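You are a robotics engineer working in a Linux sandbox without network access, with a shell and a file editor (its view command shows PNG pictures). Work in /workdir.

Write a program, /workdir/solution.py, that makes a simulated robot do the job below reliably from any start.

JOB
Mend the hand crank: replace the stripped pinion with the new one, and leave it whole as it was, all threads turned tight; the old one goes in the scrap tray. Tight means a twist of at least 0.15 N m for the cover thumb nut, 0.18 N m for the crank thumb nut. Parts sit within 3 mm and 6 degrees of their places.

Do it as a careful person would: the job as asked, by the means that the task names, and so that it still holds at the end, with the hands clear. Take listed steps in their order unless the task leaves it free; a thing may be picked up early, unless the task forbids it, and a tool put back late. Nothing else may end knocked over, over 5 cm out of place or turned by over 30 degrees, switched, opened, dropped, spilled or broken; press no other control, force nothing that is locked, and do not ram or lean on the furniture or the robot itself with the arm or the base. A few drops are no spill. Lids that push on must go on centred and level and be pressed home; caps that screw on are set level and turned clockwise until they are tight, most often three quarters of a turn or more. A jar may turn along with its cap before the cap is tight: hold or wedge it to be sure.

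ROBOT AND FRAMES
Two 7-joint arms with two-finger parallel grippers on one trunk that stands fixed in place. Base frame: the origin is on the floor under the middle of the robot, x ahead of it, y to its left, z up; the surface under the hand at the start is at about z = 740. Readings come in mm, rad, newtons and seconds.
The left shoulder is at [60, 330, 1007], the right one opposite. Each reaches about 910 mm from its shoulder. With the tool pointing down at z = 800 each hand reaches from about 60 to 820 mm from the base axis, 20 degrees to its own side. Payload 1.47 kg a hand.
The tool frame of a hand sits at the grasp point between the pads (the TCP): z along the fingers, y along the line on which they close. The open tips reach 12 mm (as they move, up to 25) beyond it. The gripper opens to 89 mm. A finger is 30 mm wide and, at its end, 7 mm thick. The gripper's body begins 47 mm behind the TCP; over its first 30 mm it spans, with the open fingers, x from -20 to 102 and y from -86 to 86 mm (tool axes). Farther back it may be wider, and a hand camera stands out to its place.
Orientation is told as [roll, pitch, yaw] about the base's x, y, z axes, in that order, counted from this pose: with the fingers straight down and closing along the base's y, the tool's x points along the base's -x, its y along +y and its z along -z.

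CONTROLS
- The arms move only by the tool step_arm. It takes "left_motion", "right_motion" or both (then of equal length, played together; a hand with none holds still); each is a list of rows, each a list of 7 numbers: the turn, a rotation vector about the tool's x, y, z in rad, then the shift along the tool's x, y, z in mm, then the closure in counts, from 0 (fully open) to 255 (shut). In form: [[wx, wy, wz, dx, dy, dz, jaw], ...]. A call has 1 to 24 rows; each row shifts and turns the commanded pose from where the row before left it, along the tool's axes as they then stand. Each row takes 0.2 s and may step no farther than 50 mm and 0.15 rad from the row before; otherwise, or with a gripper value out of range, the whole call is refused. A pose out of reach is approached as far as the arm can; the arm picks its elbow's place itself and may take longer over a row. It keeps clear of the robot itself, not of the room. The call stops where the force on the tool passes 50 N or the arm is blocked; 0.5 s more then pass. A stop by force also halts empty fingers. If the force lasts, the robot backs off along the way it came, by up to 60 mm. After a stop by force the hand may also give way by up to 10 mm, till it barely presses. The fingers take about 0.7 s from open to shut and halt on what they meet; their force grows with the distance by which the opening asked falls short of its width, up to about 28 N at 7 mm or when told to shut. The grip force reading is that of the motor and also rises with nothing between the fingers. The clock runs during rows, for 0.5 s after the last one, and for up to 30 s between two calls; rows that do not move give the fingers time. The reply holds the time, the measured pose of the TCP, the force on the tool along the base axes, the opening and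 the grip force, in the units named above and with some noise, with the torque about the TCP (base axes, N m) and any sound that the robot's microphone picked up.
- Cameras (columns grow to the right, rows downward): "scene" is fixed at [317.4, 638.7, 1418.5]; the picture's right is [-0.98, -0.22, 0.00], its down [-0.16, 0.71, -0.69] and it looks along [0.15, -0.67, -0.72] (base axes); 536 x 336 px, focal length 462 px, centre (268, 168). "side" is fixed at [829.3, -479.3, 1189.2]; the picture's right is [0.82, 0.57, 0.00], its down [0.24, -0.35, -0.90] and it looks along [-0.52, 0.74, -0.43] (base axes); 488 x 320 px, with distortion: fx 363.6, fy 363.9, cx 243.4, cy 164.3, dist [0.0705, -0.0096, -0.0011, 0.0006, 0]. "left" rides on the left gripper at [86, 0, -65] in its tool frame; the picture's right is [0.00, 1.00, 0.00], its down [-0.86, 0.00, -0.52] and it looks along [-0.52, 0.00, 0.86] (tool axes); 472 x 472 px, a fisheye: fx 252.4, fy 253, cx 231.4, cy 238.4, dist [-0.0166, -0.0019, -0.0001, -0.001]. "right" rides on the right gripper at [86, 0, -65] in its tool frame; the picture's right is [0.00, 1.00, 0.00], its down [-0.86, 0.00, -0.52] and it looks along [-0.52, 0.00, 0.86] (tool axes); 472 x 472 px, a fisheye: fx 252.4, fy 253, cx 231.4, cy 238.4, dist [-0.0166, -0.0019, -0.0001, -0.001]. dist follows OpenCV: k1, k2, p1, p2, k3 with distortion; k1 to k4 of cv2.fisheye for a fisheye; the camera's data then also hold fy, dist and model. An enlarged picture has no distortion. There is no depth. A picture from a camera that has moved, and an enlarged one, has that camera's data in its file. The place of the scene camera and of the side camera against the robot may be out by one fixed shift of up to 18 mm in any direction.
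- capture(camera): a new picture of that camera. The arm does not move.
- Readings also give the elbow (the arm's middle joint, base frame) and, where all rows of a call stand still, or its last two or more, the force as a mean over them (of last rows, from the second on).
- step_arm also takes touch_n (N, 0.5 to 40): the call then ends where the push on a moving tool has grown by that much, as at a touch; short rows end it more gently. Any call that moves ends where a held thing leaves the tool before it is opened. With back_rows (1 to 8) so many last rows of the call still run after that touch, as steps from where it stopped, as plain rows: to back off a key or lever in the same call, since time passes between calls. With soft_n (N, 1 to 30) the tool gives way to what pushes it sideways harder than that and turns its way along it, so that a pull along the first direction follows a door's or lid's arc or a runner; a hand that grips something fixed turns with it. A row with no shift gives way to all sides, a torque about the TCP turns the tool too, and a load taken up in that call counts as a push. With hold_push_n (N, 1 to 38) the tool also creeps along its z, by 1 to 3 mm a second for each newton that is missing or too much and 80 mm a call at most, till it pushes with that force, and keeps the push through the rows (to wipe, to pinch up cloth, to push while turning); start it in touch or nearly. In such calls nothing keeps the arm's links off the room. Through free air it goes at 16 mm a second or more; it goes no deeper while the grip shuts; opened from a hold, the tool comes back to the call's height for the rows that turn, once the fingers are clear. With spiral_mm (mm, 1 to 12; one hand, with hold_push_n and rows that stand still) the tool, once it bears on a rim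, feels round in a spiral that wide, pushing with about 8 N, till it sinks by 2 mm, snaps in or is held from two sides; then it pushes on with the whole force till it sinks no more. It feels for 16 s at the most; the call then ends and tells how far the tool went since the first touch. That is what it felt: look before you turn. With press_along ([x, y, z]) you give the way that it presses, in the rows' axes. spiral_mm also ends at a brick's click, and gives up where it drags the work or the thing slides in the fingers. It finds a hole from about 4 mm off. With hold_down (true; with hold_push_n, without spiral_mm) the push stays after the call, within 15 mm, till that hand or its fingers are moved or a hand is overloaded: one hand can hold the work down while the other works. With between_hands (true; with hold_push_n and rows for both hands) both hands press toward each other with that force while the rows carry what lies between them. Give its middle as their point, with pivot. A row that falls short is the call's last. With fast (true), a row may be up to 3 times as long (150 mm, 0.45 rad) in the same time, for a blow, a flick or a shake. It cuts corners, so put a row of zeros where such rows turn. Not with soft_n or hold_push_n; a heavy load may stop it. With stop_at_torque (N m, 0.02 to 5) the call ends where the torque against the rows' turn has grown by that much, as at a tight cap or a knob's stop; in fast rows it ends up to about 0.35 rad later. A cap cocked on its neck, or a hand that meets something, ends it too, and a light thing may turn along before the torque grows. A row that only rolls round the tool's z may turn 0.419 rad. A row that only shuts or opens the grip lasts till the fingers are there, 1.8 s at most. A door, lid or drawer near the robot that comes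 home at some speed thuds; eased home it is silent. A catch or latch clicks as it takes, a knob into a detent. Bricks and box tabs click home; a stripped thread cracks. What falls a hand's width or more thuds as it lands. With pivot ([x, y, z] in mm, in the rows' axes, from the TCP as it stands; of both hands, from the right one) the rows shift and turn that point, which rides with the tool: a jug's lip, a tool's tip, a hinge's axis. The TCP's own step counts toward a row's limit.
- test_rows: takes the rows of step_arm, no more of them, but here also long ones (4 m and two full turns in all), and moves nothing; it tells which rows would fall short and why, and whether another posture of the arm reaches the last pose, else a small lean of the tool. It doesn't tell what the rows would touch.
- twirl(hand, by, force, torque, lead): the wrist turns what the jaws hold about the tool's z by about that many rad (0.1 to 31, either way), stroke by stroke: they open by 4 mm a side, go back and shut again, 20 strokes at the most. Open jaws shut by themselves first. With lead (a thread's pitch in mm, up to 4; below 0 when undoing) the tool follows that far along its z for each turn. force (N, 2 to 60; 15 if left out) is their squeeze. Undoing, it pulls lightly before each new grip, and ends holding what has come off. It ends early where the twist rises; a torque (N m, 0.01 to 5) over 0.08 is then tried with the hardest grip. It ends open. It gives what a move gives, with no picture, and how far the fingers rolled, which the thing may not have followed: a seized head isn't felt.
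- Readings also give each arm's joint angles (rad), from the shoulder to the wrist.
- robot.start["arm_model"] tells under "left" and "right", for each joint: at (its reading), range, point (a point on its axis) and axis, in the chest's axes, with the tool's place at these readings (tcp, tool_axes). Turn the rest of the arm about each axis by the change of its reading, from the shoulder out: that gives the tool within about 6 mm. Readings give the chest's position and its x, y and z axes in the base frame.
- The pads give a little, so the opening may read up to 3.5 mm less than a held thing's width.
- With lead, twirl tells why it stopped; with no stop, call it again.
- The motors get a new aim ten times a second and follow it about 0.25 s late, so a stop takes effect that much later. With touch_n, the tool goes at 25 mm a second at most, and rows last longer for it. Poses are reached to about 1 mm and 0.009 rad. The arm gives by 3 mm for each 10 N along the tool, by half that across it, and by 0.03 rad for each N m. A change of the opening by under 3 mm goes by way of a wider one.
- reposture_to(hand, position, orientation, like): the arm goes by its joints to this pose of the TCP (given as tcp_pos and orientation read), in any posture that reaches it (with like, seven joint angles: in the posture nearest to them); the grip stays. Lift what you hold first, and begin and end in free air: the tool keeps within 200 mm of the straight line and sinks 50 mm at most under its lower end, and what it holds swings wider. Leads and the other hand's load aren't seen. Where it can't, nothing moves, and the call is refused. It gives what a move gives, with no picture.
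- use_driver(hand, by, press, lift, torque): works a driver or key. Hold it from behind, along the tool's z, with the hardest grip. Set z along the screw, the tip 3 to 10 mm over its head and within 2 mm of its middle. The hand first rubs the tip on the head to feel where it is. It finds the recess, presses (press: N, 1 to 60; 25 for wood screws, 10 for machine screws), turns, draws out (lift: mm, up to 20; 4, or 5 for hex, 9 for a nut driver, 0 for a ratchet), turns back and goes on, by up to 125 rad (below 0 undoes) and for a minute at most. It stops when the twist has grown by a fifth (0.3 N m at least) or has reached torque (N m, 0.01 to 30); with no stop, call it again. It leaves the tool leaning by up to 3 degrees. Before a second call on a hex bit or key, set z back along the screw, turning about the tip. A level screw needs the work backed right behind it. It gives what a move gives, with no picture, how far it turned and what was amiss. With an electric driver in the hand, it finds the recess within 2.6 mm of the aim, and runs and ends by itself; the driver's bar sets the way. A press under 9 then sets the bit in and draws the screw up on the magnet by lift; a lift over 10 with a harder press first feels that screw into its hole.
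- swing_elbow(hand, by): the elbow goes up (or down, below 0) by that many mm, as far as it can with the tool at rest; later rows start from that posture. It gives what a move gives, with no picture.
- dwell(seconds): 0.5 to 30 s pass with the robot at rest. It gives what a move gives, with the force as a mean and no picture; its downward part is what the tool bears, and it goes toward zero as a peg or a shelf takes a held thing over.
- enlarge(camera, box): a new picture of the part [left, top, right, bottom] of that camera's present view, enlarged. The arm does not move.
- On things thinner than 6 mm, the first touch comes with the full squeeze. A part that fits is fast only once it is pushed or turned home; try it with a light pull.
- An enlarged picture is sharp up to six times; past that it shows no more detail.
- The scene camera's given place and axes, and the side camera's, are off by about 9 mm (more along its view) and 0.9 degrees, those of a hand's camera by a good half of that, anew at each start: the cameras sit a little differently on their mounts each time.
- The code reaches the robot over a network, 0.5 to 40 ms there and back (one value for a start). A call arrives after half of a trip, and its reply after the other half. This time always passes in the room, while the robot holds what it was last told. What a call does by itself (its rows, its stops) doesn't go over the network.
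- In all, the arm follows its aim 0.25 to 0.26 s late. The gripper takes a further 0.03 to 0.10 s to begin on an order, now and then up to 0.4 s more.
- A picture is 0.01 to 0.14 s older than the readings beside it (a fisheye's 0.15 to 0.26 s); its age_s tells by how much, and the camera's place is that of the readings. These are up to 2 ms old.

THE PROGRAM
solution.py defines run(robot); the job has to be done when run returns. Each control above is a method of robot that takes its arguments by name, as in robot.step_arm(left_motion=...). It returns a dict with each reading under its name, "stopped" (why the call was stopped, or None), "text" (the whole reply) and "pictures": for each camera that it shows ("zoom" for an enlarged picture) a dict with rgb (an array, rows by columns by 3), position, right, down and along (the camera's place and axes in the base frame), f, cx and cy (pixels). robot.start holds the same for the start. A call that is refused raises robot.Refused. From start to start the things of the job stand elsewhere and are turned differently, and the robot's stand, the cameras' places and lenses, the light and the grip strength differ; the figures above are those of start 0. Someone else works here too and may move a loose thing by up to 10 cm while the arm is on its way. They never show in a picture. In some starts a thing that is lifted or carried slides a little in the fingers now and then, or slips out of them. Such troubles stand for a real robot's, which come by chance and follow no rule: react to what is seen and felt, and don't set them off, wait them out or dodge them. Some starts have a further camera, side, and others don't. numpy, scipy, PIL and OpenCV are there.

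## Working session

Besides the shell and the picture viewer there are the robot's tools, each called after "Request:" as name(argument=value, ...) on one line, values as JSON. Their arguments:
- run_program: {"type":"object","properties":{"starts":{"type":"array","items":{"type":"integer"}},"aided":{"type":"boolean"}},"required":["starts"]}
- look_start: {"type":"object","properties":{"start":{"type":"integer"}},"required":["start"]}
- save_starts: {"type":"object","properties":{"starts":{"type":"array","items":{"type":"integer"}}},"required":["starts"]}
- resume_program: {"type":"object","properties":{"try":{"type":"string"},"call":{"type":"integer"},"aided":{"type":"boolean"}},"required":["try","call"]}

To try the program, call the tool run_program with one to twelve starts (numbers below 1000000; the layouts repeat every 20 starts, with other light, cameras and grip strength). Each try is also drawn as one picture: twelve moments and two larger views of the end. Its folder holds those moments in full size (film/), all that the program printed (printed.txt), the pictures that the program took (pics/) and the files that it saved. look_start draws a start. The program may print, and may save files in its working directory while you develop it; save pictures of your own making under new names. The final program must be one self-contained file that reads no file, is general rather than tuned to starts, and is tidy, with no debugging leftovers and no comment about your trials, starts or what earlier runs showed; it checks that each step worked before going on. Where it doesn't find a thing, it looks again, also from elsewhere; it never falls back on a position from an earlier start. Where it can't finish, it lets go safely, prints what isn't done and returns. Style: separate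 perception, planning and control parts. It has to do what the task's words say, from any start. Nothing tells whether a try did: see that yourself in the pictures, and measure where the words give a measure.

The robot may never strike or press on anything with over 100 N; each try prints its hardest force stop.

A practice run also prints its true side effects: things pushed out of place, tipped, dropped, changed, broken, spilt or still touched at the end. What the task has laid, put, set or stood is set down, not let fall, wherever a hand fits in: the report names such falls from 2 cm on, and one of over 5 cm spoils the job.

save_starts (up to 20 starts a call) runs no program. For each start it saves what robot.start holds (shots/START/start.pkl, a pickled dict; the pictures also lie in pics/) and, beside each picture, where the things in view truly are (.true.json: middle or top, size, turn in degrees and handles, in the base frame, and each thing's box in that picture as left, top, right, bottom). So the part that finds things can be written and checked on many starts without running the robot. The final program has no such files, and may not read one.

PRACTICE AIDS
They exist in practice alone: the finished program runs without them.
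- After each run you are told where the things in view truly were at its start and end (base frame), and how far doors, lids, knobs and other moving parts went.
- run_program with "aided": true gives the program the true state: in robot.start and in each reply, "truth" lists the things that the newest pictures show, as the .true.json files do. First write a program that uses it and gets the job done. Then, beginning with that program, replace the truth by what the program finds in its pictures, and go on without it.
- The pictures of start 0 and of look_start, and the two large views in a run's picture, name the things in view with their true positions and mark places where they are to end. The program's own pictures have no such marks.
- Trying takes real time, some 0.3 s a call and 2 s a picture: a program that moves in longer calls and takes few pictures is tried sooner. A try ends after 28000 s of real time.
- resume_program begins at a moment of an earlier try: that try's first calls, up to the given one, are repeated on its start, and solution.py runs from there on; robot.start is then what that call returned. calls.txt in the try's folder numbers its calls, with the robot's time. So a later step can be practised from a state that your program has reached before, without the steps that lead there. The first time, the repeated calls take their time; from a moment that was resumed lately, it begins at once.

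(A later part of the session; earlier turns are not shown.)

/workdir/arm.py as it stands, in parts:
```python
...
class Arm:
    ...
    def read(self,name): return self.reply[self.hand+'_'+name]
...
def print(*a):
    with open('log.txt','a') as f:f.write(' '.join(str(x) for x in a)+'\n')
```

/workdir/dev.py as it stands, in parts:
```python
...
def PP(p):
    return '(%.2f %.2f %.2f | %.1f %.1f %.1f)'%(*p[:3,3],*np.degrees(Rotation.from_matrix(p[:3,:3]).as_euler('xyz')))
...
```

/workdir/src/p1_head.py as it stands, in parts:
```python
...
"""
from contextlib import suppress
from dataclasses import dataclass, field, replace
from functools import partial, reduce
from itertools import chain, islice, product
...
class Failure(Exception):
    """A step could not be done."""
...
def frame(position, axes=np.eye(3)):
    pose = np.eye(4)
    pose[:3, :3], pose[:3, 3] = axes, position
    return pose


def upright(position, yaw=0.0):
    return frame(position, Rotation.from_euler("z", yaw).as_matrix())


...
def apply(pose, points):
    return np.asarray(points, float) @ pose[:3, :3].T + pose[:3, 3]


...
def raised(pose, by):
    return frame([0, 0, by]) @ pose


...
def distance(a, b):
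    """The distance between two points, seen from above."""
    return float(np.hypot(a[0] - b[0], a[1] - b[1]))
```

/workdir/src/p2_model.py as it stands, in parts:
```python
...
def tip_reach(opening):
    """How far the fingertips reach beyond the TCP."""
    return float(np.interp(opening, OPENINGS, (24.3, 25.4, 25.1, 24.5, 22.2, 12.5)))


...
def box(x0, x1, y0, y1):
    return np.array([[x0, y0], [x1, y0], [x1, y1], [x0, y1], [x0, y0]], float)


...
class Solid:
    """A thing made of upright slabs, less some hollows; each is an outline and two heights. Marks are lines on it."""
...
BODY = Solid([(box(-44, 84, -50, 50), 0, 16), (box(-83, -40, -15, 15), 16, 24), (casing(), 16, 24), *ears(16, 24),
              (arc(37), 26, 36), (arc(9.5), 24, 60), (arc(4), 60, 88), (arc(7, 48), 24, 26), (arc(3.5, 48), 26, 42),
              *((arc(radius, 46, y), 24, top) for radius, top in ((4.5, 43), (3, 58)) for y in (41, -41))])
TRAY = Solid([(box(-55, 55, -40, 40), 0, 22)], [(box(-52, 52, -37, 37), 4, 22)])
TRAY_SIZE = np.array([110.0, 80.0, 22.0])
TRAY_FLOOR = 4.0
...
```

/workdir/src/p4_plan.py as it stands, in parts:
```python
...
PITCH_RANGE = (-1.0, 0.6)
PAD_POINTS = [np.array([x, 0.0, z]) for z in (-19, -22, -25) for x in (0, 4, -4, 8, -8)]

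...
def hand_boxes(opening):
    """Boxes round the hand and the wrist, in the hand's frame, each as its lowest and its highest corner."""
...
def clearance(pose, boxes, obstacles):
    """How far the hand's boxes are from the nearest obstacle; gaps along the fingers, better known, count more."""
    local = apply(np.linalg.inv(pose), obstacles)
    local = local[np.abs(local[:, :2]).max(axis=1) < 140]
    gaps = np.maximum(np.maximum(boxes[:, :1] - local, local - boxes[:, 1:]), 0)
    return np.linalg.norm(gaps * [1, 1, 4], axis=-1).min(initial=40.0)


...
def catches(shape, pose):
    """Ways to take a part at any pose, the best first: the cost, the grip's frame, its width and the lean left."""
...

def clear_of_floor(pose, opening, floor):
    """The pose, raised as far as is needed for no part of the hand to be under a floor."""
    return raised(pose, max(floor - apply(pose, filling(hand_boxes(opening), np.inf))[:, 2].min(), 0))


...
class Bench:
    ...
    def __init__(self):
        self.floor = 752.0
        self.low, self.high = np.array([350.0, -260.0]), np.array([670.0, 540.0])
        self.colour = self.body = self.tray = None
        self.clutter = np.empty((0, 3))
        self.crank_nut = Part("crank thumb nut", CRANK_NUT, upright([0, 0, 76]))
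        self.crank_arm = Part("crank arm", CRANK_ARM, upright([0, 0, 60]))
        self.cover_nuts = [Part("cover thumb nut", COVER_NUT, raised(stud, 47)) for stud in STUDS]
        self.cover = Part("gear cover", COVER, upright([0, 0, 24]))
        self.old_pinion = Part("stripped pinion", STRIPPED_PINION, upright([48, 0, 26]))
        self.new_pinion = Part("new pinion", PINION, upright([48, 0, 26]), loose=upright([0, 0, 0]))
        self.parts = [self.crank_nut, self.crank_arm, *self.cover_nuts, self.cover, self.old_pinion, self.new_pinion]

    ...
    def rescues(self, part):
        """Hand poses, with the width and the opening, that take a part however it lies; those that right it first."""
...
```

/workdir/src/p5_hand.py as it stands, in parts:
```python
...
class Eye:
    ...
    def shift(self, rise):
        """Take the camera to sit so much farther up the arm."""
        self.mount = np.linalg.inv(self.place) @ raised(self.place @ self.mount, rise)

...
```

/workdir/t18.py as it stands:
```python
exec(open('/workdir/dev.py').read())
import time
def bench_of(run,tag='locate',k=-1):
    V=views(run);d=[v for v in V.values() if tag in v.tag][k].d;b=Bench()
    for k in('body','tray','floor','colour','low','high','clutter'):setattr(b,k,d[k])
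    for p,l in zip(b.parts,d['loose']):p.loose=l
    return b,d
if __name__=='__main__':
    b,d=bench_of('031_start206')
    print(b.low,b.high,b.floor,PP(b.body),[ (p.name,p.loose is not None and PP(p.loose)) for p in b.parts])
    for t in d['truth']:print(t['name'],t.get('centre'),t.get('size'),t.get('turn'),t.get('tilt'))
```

Request:
run_program(starts=[130,131,132,133,134,135,136,137,138,139])

```text
start 130: the program ran to its end; ended at 1008 s after 773 calls; force stops 0; side effects: none; picture: runs/039_start130/film.png
truly, at the start (base frame, mm): hand crank body middle [382.0, 90.0, 796.0], turned -53.0 degrees; new pinion middle [321.0, -44.0, 760.0], turned 45.0 degrees; gear cover middle [389.0, 81.0, 793.0], turned -53.0 degrees; crank arm middle [366.0, 111.0, 843.0], turned -53.0 degrees; cover thumb nut middle [376.0, 30.0, 806.0], turned -53.0 degrees; cover thumb nut middle [442.0, 79.0, 806.0], turned -53.0 degrees; crank thumb nut middle [381.0, 91.0, 835.0], turned -53.0 degrees; scrap top [499.0, -95.0, 756.0], turned 58.0 degrees; scrap tray middle [499.0, -95.0, 763.0], turned 58.0 degrees; hand crank board middle [425.0, 90.0, 755.0], turned -90.0 degrees; blue shorts middle [596.0, -445.0, 771.0]; hand crank leaflet middle [749.0, 79.0, 873.0], turned -89.0 degrees; grey mending basket middle [610.0, -444.0, 770.0], turned -90.0 degrees
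truly, at the end (base frame, mm): hand crank body middle [381.0, 89.0, 796.0], turned -53.0 degrees; large gear middle [381.0, 89.0, 795.0], turned -53.0 degrees; new pinion middle [410.0, 51.0, 786.0], turned 47.0 degrees; gear cover middle [388.0, 79.0, 793.0], turned -53.0 degrees; crank arm middle [366.0, 109.0, 843.0], turned -54.0 degrees; cover thumb nut middle [376.0, 28.0, 806.0], turned 145.0 degrees; cover thumb nut middle [441.0, 77.0, 806.0], turned 140.0 degrees; crank thumb nut middle [381.0, 89.0, 835.0], turned 149.0 degrees; stripped pinion middle [499.0, -95.0, 764.0], turned -32.0 degrees; scrap top [499.0, -95.0, 756.0], turned 58.0 degrees; hand crank board middle [425.0, 90.0, 755.0], turned -90.0 degrees; folded blue shorts middle [370.0, -622.0, 763.0], turned -90.0 degrees; scrap tray middle [499.0, -95.0, 763.0], turned 58.0 degrees; folded blue shorts middle [356.0, -630.0, 747.0], turned -91.0 degrees; hand crank leaflet middle [749.0, 79.0, 873.0], turned -89.0 degrees; blue shorts middle [596.0, -445.0, 771.0]

start 131: the program ran to its end; ended at 1516 s after 1065 calls; force stops 0; side effects: none; picture: runs/039_start131/film.png
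truly, at the start (base frame, mm): hand crank body middle [624.0, 321.0, 796.0], turned -115.0 degrees; new pinion middle [688.0, 164.0, 760.0], turned 25.0 degrees; gear cover middle [619.0, 311.0, 793.0], turned -115.0 degrees; crank arm middle [635.0, 345.0, 843.0], turned -115.0 degrees; cover thumb nut middle [567.0, 298.0, 806.0], turned -115.0 degrees; cover thumb nut middle [642.0, 263.0, 806.0], turned -115.0 degrees; crank thumb nut middle [624.0, 322.0, 835.0], turned -115.0 degrees; scrap top [505.0, -100.0, 756.0], turned -90.0 degrees; scrap tray middle [505.0, -100.0, 763.0], turned -90.0 degrees; hand crank board middle [575.0, 190.0, 755.0], turned -90.0 degrees
truly, at the end (base frame, mm): hand crank body middle [624.0, 320.0, 796.0], turned -115.0 degrees; new pinion middle [604.0, 278.0, 786.0], turned 164.0 degrees; gear cover middle [620.0, 310.0, 793.0], turned -115.0 degrees; crank arm middle [636.0, 344.0, 843.0], turned -117.0 degrees; cover thumb nut middle [568.0, 297.0, 806.0], turned 80.0 degrees; cover thumb nut middle [642.0, 262.0, 806.0], turned 87.0 degrees; crank thumb nut middle [624.0, 321.0, 835.0], turned 66.0 degrees; stripped pinion middle [505.0, -100.0, 764.0], turned -180.0 degrees; scrap top [505.0, -100.0, 756.0], turned -90.0 degrees; hand crank board middle [575.0, 190.0, 755.0], turned -90.0 degrees; hand crank leaflet middle [879.0, 206.0, 873.0], turned -91.0 degrees; folded blue shorts middle [520.0, -522.0, 763.0], turned -90.0 degrees; folded blue shorts middle [506.0, -530.0, 747.0], turned -91.0 degrees; red t-shirt middle [765.0, 726.0, 776.0]; cream mending basket middle [760.0, 724.0, 770.0], turned -90.0 degrees

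start 132: the program ran to its end; ended at 986 s after 738 calls; force stops 0; side effects: none; picture: runs/039_start132/film.png
truly, at the start (base frame, mm): hand crank body middle [625.0, 102.0, 796.0], turned -103.0 degrees; new pinion middle [604.0, 263.0, 760.0], turned -168.0 degrees; gear cover middle [623.0, 91.0, 793.0], turned -103.0 degrees; crank arm middle [631.0, 127.0, 843.0], turned -103.0 degrees; cover thumb nut middle [575.0, 67.0, 806.0], turned -103.0 degrees; cover thumb nut middle [655.0, 49.0, 806.0], turned -103.0 degrees; crank thumb nut middle [625.0, 103.0, 835.0], turned -103.0 degrees; scrap top [468.0, -89.0, 756.0], turned -104.0 degrees; scrap tray middle [468.0, -89.0, 763.0], turned -104.0 degrees; hand crank board middle [575.0, 140.0, 755.0], turned -90.0 degrees
truly, at the end (base frame, mm): hand crank body middle [625.0, 103.0, 796.0], turned -104.0 degrees; large gear middle [625.0, 104.0, 795.0], turned -104.0 degrees; new pinion middle [614.0, 57.0, 786.0], turned 156.0 degrees; gear cover middle [622.0, 92.0, 793.0], turned -104.0 degrees; crank arm middle [631.0, 128.0, 843.0], turned -105.0 degrees; cover thumb nut middle [575.0, 69.0, 806.0], turned 82.0 degrees; cover thumb nut middle [654.0, 50.0, 806.0], turned 96.0 degrees; crank thumb nut middle [625.0, 104.0, 835.0], turned 98.0 degrees; stripped pinion middle [469.0, -89.0, 764.0], turned -14.0 degrees; scrap top [468.0, -89.0, 756.0], turned -104.0 degrees; hand crank board middle [575.0, 141.0, 755.0], turned -90.0 degrees; hand crank leaflet middle [842.0, 215.0, 873.0], turned -90.0 degrees; scrap tray middle [468.0, -89.0, 763.0], turned -104.0 degrees; folded blue shorts middle [520.0, -572.0, 763.0], turned -90.0 degrees; folded blue shorts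 middle [506.0, -580.0, 747.0], turned -91.0 degrees

start 133: the program ran to its end; ended at 975 s after 745 calls; force stops 0; side effects: none; picture: runs/039_start133/film.png
truly, at the start (base frame, mm): hand crank body middle [415.0, 15.0, 796.0], turned -64.0 degrees; new pinion middle [530.0, -123.0, 760.0], turned 124.0 degrees; gear cover middle [420.0, 5.0, 793.0], turned -64.0 degrees; crank arm middle [403.0, 39.0, 843.0], turned -64.0 degrees; cover thumb nut middle [398.0, -43.0, 806.0], turned -64.0 degrees; cover thumb nut middle [471.0, -7.0, 806.0], turned -64.0 degrees; crank thumb nut middle [414.0, 16.0, 835.0], turned -64.0 degrees; scrap top [445.0, -178.0, 756.0], turned -77.0 degrees; hand crank board middle [475.0, 40.0, 755.0], turned -90.0 degrees; scrap tray middle [445.0, -178.0, 763.0], turned -77.0 degrees; hand crank leaflet middle [785.0, 21.0, 873.0], turned -89.0 degrees
truly, at the end (base frame, mm): hand crank body middle [413.0, 16.0, 796.0], turned -64.0 degrees; large gear middle [413.0, 17.0, 795.0], turned -65.0 degrees; new pinion middle [433.0, -27.0, 786.0], turned 116.0 degrees; gear cover middle [418.0, 5.0, 793.0], turned -64.0 degrees; crank arm middle [403.0, 39.0, 843.0], turned -67.0 degrees; cover thumb nut middle [395.0, -43.0, 806.0], turned 135.0 degrees; cover thumb nut middle [469.0, -7.0, 806.0], turned 132.0 degrees; crank thumb nut middle [413.0, 17.0, 835.0], turned 136.0 degrees; stripped pinion middle [444.0, -178.0, 764.0], turned 13.0 degrees; scrap top [444.0, -178.0, 756.0], turned -77.0 degrees; hand crank board middle [474.0, 40.0, 755.0], turned -90.0 degrees; scrap tray middle [444.0, -178.0, 763.0], turned -77.0 degrees; folded blue shorts middle [420.0, -672.0, 763.0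], turned -90.0 degrees; folded blue shorts middle [406.0, -680.0, 747.0], turned -91.0 degrees; hand crank leaflet middle [785.0, 21.0, 873.0], turned -89.0 degrees; blue shorts middle [646.0, -495.0, 771.0]

start 134: the program ran to its end; ended at 1012 s after 772 calls; force stops 0; side effects: none; picture: runs/039_start134/film.png
truly, at the start (base frame, mm): hand crank body middle [391.0, 36.0, 796.0], turned -85.0 degrees; new pinion middle [558.0, 115.0, 760.0], turned 89.0 degrees; gear cover middle [392.0, 25.0, 793.0], turned -85.0 degrees; crank arm middle [389.0, 62.0, 843.0], turned -85.0 degrees; cover thumb nut middle [354.0, -12.0, 806.0], turned -85.0 degrees; cover thumb nut middle [436.0, -5.0, 806.0], turned -85.0 degrees; crank thumb nut middle [391.0, 37.0, 835.0], turned -85.0 degrees; scrap top [361.0, -126.0, 756.0], turned 161.0 degrees; scrap tray middle [361.0, -126.0, 763.0], turned 161.0 degrees; hand crank board middle [475.0, 40.0, 755.0], turned -90.0 degrees; hand crank leaflet middle [781.0, 68.0, 873.0], turned -101.0 degrees
truly, at the end (base frame, mm): hand crank body middle [393.0, 37.0, 796.0], turned -85.0 degrees; large gear middle [393.0, 38.0, 795.0], turned -86.0 degrees; new pinion middle [397.0, -10.0, 786.0], turned 95.0 degrees; gear cover middle [394.0, 26.0, 793.0], turned -85.0 degrees; crank arm middle [391.0, 63.0, 843.0], turned -87.0 degrees; cover thumb nut middle [356.0, -11.0, 806.0], turned 110.0 degrees; cover thumb nut middle [437.0, -4.0, 806.0], turned 117.0 degrees; crank thumb nut middle [393.0, 38.0, 835.0], turned 117.0 degrees; stripped pinion middle [362.0, -124.0, 764.0], turned -109.0 degrees; scrap top [362.0, -126.0, 756.0], turned 161.0 degrees; hand crank board middle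 [476.0, 40.0, 755.0], turned -90.0 degrees; scrap tray middle [362.0, -126.0, 763.0], turned 161.0 degrees; folded blue shorts middle [420.0, -672.0, 763.0], turned -90.0 degrees; folded blue shorts middle [406.0, -680.0, 747.0], turned -91.0 degrees; hand crank leaflet middle [781.0, 68.0, 873.0], turned -101.0 degrees; blue shorts middle [646.0, -495.0, 771.0]

start 135: the program ran to its end; ended at 1032 s after 793 calls; force stops 0; side effects: none; picture: runs/039_start135/film.png
truly, at the start (base frame, mm): hand crank body middle [478.0, 265.0, 796.0], turned -110.0 degrees; new pinion middle [322.0, 52.0, 760.0], turned -29.0 degrees; gear cover middle [474.0, 254.0, 793.0], turned -110.0 degrees; crank arm middle [487.0, 290.0, 843.0], turned -110.0 degrees; cover thumb nut middle [424.0, 236.0, 806.0], turned -110.0 degrees; cover thumb nut middle [502.0, 209.0, 806.0], turned -110.0 degrees; crank thumb nut middle [478.0, 266.0, 835.0], turned -110.0 degrees; scrap top [478.0, 16.0, 756.0], turned 124.0 degrees; scrap tray middle [478.0, 16.0, 763.0], turned 124.0 degrees; hand crank board middle [425.0, 190.0, 755.0], turned -90.0 degrees; hand crank leaflet middle [732.0, 179.0, 873.0], turned -80.0 degrees; red t-shirt middle [615.0, 725.0, 776.0]; cream mending basket middle [610.0, 724.0, 770.0], turned -90.0 degrees
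truly, at the end (base frame, mm): hand crank body middle [476.0, 265.0, 796.0], turned -110.0 degrees; large gear middle [477.0, 265.0, 795.0], turned -110.0 degrees; new pinion middle [459.0, 221.0, 786.0], turned -30.0 degrees; gear cover middle [473.0, 253.0, 793.0], turned -110.0 degrees; crank arm middle [485.0, 289.0, 843.0], turned -110.0 degrees; cover thumb nut middle [422.0, 237.0, 806.0], turned 96.0 degrees; cover thumb nut middle [499.0, 208.0, 806.0], turned 102.0 degrees; crank thumb nut middle [476.0, 266.0, 835.0], turned 99.0 degrees; stripped pinion middle [478.0, 16.0, 764.0], turned -139.0 degrees; scrap top [478.0, 16.0, 756.0], turned 124.0 degrees; hand crank board middle [425.0, 190.0, 755.0], turned -90.0 degrees; hand crank leaflet middle [732.0, 179.0, 873.0], turned -80.0 degrees; folded blue shorts middle [370.0, -522.0, 763.0], turned -90.0 degrees; folded blue shorts middle [356.0, -531.0, 747.0], turned -91.0 degrees; scrap tray middle [478.0, 16.0, 763.0], turned 124.0 degrees

start 136: the program ran to its end; ended at 938 s after 721 calls; force stops 0; side effects: none; picture: runs/039_start136/film.png
truly, at the start (base frame, mm): hand crank body middle [524.0, 274.0, 796.0], turned -42.0 degrees; new pinion middle [423.0, 97.0, 760.0], turned 100.0 degrees; gear cover middle [532.0, 266.0, 793.0], turned -42.0 degrees; crank arm middle [504.0, 291.0, 843.0], turned -42.0 degrees; cover thumb nut middle [530.0, 213.0, 806.0], turned -42.0 degrees; cover thumb nut middle [585.0, 274.0, 806.0], turned -42.0 degrees; crank thumb nut middle [523.0, 274.0, 835.0], turned -42.0 degrees; scrap top [539.0, -100.0, 756.0], turned 178.0 degrees; scrap tray middle [539.0, -100.0, 763.0], turned 178.0 degrees; hand crank board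 middle [525.0, 140.0, 755.0], turned -90.0 degrees
truly, at the end (base frame, mm): hand crank body middle [524.0, 273.0, 796.0], turned -42.0 degrees; large gear middle [523.0, 274.0, 795.0], turned -42.0 degrees; new pinion middle [558.0, 242.0, 786.0], turned 98.0 degrees; gear cover middle [532.0, 265.0, 793.0], turned -42.0 degrees; crank arm middle [505.0, 291.0, 843.0], turned -43.0 degrees; cover thumb nut middle [530.0, 212.0, 806.0], turned 154.0 degrees; cover thumb nut middle [585.0, 273.0, 806.0], turned 156.0 degrees; crank thumb nut middle [523.0, 274.0, 835.0], turned 159.0 degrees; stripped pinion middle [540.0, -100.0, 764.0], turned -92.0 degrees; scrap top [539.0, -100.0, 756.0], turned 178.0 degrees; hand crank board middle [525.0, 140.0, 755.0], turned -90.0 degrees; folded blue shorts middle [470.0, -572.0, 763.0], turned -90.0 degrees; folded blue shorts middle [456.0, -581.0, 747.0], turned -91.0 degrees; hand crank leaflet middle [828.0, 132.0, 873.0], turned -89.0 degrees; scrap tray middle [539.0, -100.0, 763.0], turned 178.0 degrees

start 137: the program ran to its end; ended at 1021 s after 764 calls; force stops 0; side effects: none; picture: runs/039_start137/film.png
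truly, at the start (base frame, mm): hand crank body middle [541.0, 170.0, 796.0], turned -95.0 degrees; new pinion middle [376.0, 143.0, 760.0], turned -145.0 degrees; gear cover middle [540.0, 159.0, 793.0], turned -95.0 degrees; crank arm middle [544.0, 196.0, 843.0], turned -95.0 degrees; cover thumb nut middle [497.0, 129.0, 806.0], turned -95.0 degrees; cover thumb nut middle [578.0, 122.0, 806.0], turned -95.0 degrees; crank thumb nut middle [542.0, 171.0, 835.0], turned -95.0 degrees; scrap top [427.0, -67.0, 756.0], turned -156.0 degrees; scrap tray middle [427.0, -67.0, 763.0], turned -156.0 degrees; hand crank board middle [475.0, 190.0, 755.0], turned -90.0 degrees; blue shorts middle [646.0, -345.0, 771.0]; grey mending basket middle [660.0, -344.0, 770.0], turned -90.0 degrees
truly, at the end (base frame, mm): hand crank body middle [541.0, 171.0, 796.0], turned -95.0 degrees; large gear middle [541.0, 172.0, 795.0], turned -95.0 degrees; new pinion middle [537.0, 124.0, 786.0], turned -155.0 degrees; gear cover middle [540.0, 160.0, 793.0], turned -95.0 degrees; crank arm middle [544.0, 197.0, 843.0], turned -96.0 degrees; cover thumb nut middle [496.0, 130.0, 806.0], turned 48.0 degrees; cover thumb nut middle [578.0, 123.0, 806.0], turned 62.0 degrees; crank thumb nut middle [541.0, 172.0, 835.0], turned 105.0 degrees; stripped pinion middle [427.0, -68.0, 764.0], turned -66.0 degrees; scrap top [427.0, -67.0, 756.0], turned -156.0 degrees; hand crank board middle [475.0, 190.0, 755.0], turned -90.0 degrees; hand crank leaflet middle [747.0, 266.0, 873.0], turned -89.0 degrees; folded blue shorts middle [420.0, -522.0, 763.0], turned -90.0 degrees; folded blue shorts middle [406.0, -531.0, 747.0], turned -91.0 degrees; scrap tray middle [427.0, -67.0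, 763.0], turned -156.0 degrees

start 138: the program ran to its end; ended at 1256 s after 905 calls; force stops 0; side effects: none; picture: runs/039_start138/film.png
truly, at the start (base frame, mm): hand crank body middle [415.0, 145.0, 796.0], turned -82.0 degrees; new pinion middle [533.0, 142.0, 760.0], turned 13.0 degrees; gear cover middle [416.0, 134.0, 793.0], turned -82.0 degrees; crank arm middle [411.0, 171.0, 843.0], turned -82.0 degrees; cover thumb nut middle [380.0, 95.0, 806.0], turned -82.0 degrees; cover thumb nut middle [461.0, 106.0, 806.0], turned -82.0 degrees; crank thumb nut middle [414.0, 146.0, 835.0], turned -82.0 degrees; scrap top [388.0, -110.0, 756.0], turned -26.0 degrees; scrap tray middle [388.0, -110.0, 763.0], turned -26.0 degrees; hand crank board middle [425.0, 140.0, 755.0], turned -90.0 degrees; blue shorts middle [596.0, -395.0, 771.0]; grey mending basket middle [610.0, -394.0, 770.0], turned -90.0 degrees; hand crank leaflet middle [718.0, 169.0, 873.0], turned -83.0 degrees
truly, at the end (base frame, mm): hand crank body middle [415.0, 146.0, 796.0], turned -82.0 degrees; new pinion middle [421.0, 100.0, 786.0], turned -3.0 degrees; gear cover middle [417.0, 135.0, 793.0], turned -82.0 degrees; crank arm middle [412.0, 172.0, 843.0], turned -84.0 degrees; cover thumb nut middle [380.0, 96.0, 806.0], turned 118.0 degrees; cover thumb nut middle [461.0, 107.0, 806.0], turned 114.0 degrees; crank thumb nut middle [414.0, 147.0, 835.0], turned 111.0 degrees; stripped pinion middle [388.0, -110.0, 764.0], turned -116.0 degrees; scrap top [388.0, -110.0, 756.0], turned -26.0 degrees; hand crank board middle [425.0, 140.0, 755.0], turned -90.0 degrees; folded blue shorts middle [370.0, -572.0, 763.0], turned -90.0 degrees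; folded blue shorts middle [356.0, -581.0, 747.0], turned -91.0 degrees; hand crank leaflet middle [718.0, 169.0, 873.0], turned -83.0 degrees; scrap tray middle [388.0, -110.0, 763.0], turned -26.0 degrees; blue shorts middle [596.0, -395.0, 771.0]

start 139: the program ran to its end; ended at 818 s after 586 calls; force stops 0; side effects: none; picture: runs/039_start139/film.png
truly, at the start (base frame, mm): hand crank body middle [560.0, -7.0, 796.0], turned -94.0 degrees; new pinion middle [607.0, 179.0, 760.0], turned -179.0 degrees; gear cover middle [559.0, -19.0, 793.0], turned -94.0 degrees; crank arm middle [562.0, 19.0, 843.0], turned -94.0 degrees; cover thumb nut middle [516.0, -49.0, 806.0], turned -94.0 degrees; cover thumb nut middle [598.0, -55.0, 806.0], turned -94.0 degrees; crank thumb nut middle [560.0, -6.0, 835.0], turned -94.0 degrees; scrap top [503.0, -203.0, 756.0], turned 180.0 degrees; scrap tray middle [503.0, -203.0, 763.0], turned 180.0 degrees; hand crank board middle [575.0, 40.0, 755.0], turned -90.0 degrees
truly, at the end (base frame, mm): hand crank body middle [560.0, -6.0, 796.0], turned -94.0 degrees; large gear middle [560.0, -5.0, 795.0], turned -94.0 degrees; new pinion middle [557.0, -53.0, 786.0], turned -174.0 degrees; gear cover middle [559.0, -17.0, 793.0], turned -94.0 degrees; crank arm middle [540.0, 231.0, 782.0], turned -94.0 degrees; cover thumb nut middle [516.0, -48.0, 806.0], turned 62.0 degrees; cover thumb nut middle [601.0, 50.0, 759.0], turned 177.0 degrees; crank thumb nut middle [508.0, 118.0, 759.0], turned 130.0 degrees; stripped pinion middle [504.0, -203.0, 764.0], turned -90.0 degrees; scrap top [503.0, -203.0, 756.0], turned 180.0 degrees; hand crank board middle [575.0, 41.0, 755.0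], turned -90.0 degrees; hand crank leaflet middle [865.0, 69.0, 873.0], turned -92.0 degrees; scrap tray middle [503.0, -203.0, 763.0], turned 180.0 degrees; folded blue shorts middle [520.0, -672.0, 763.0], turned -90.0 degrees; folded blue shorts middle [506.0, -680.0, 747.0], turned -91.0 degrees
Stopped: the hand can't get at the cover thumb nut. Not done: putting on the cover thumb nut; putting on the crank arm; putting on the crank thumb nut; checking the crank.
```

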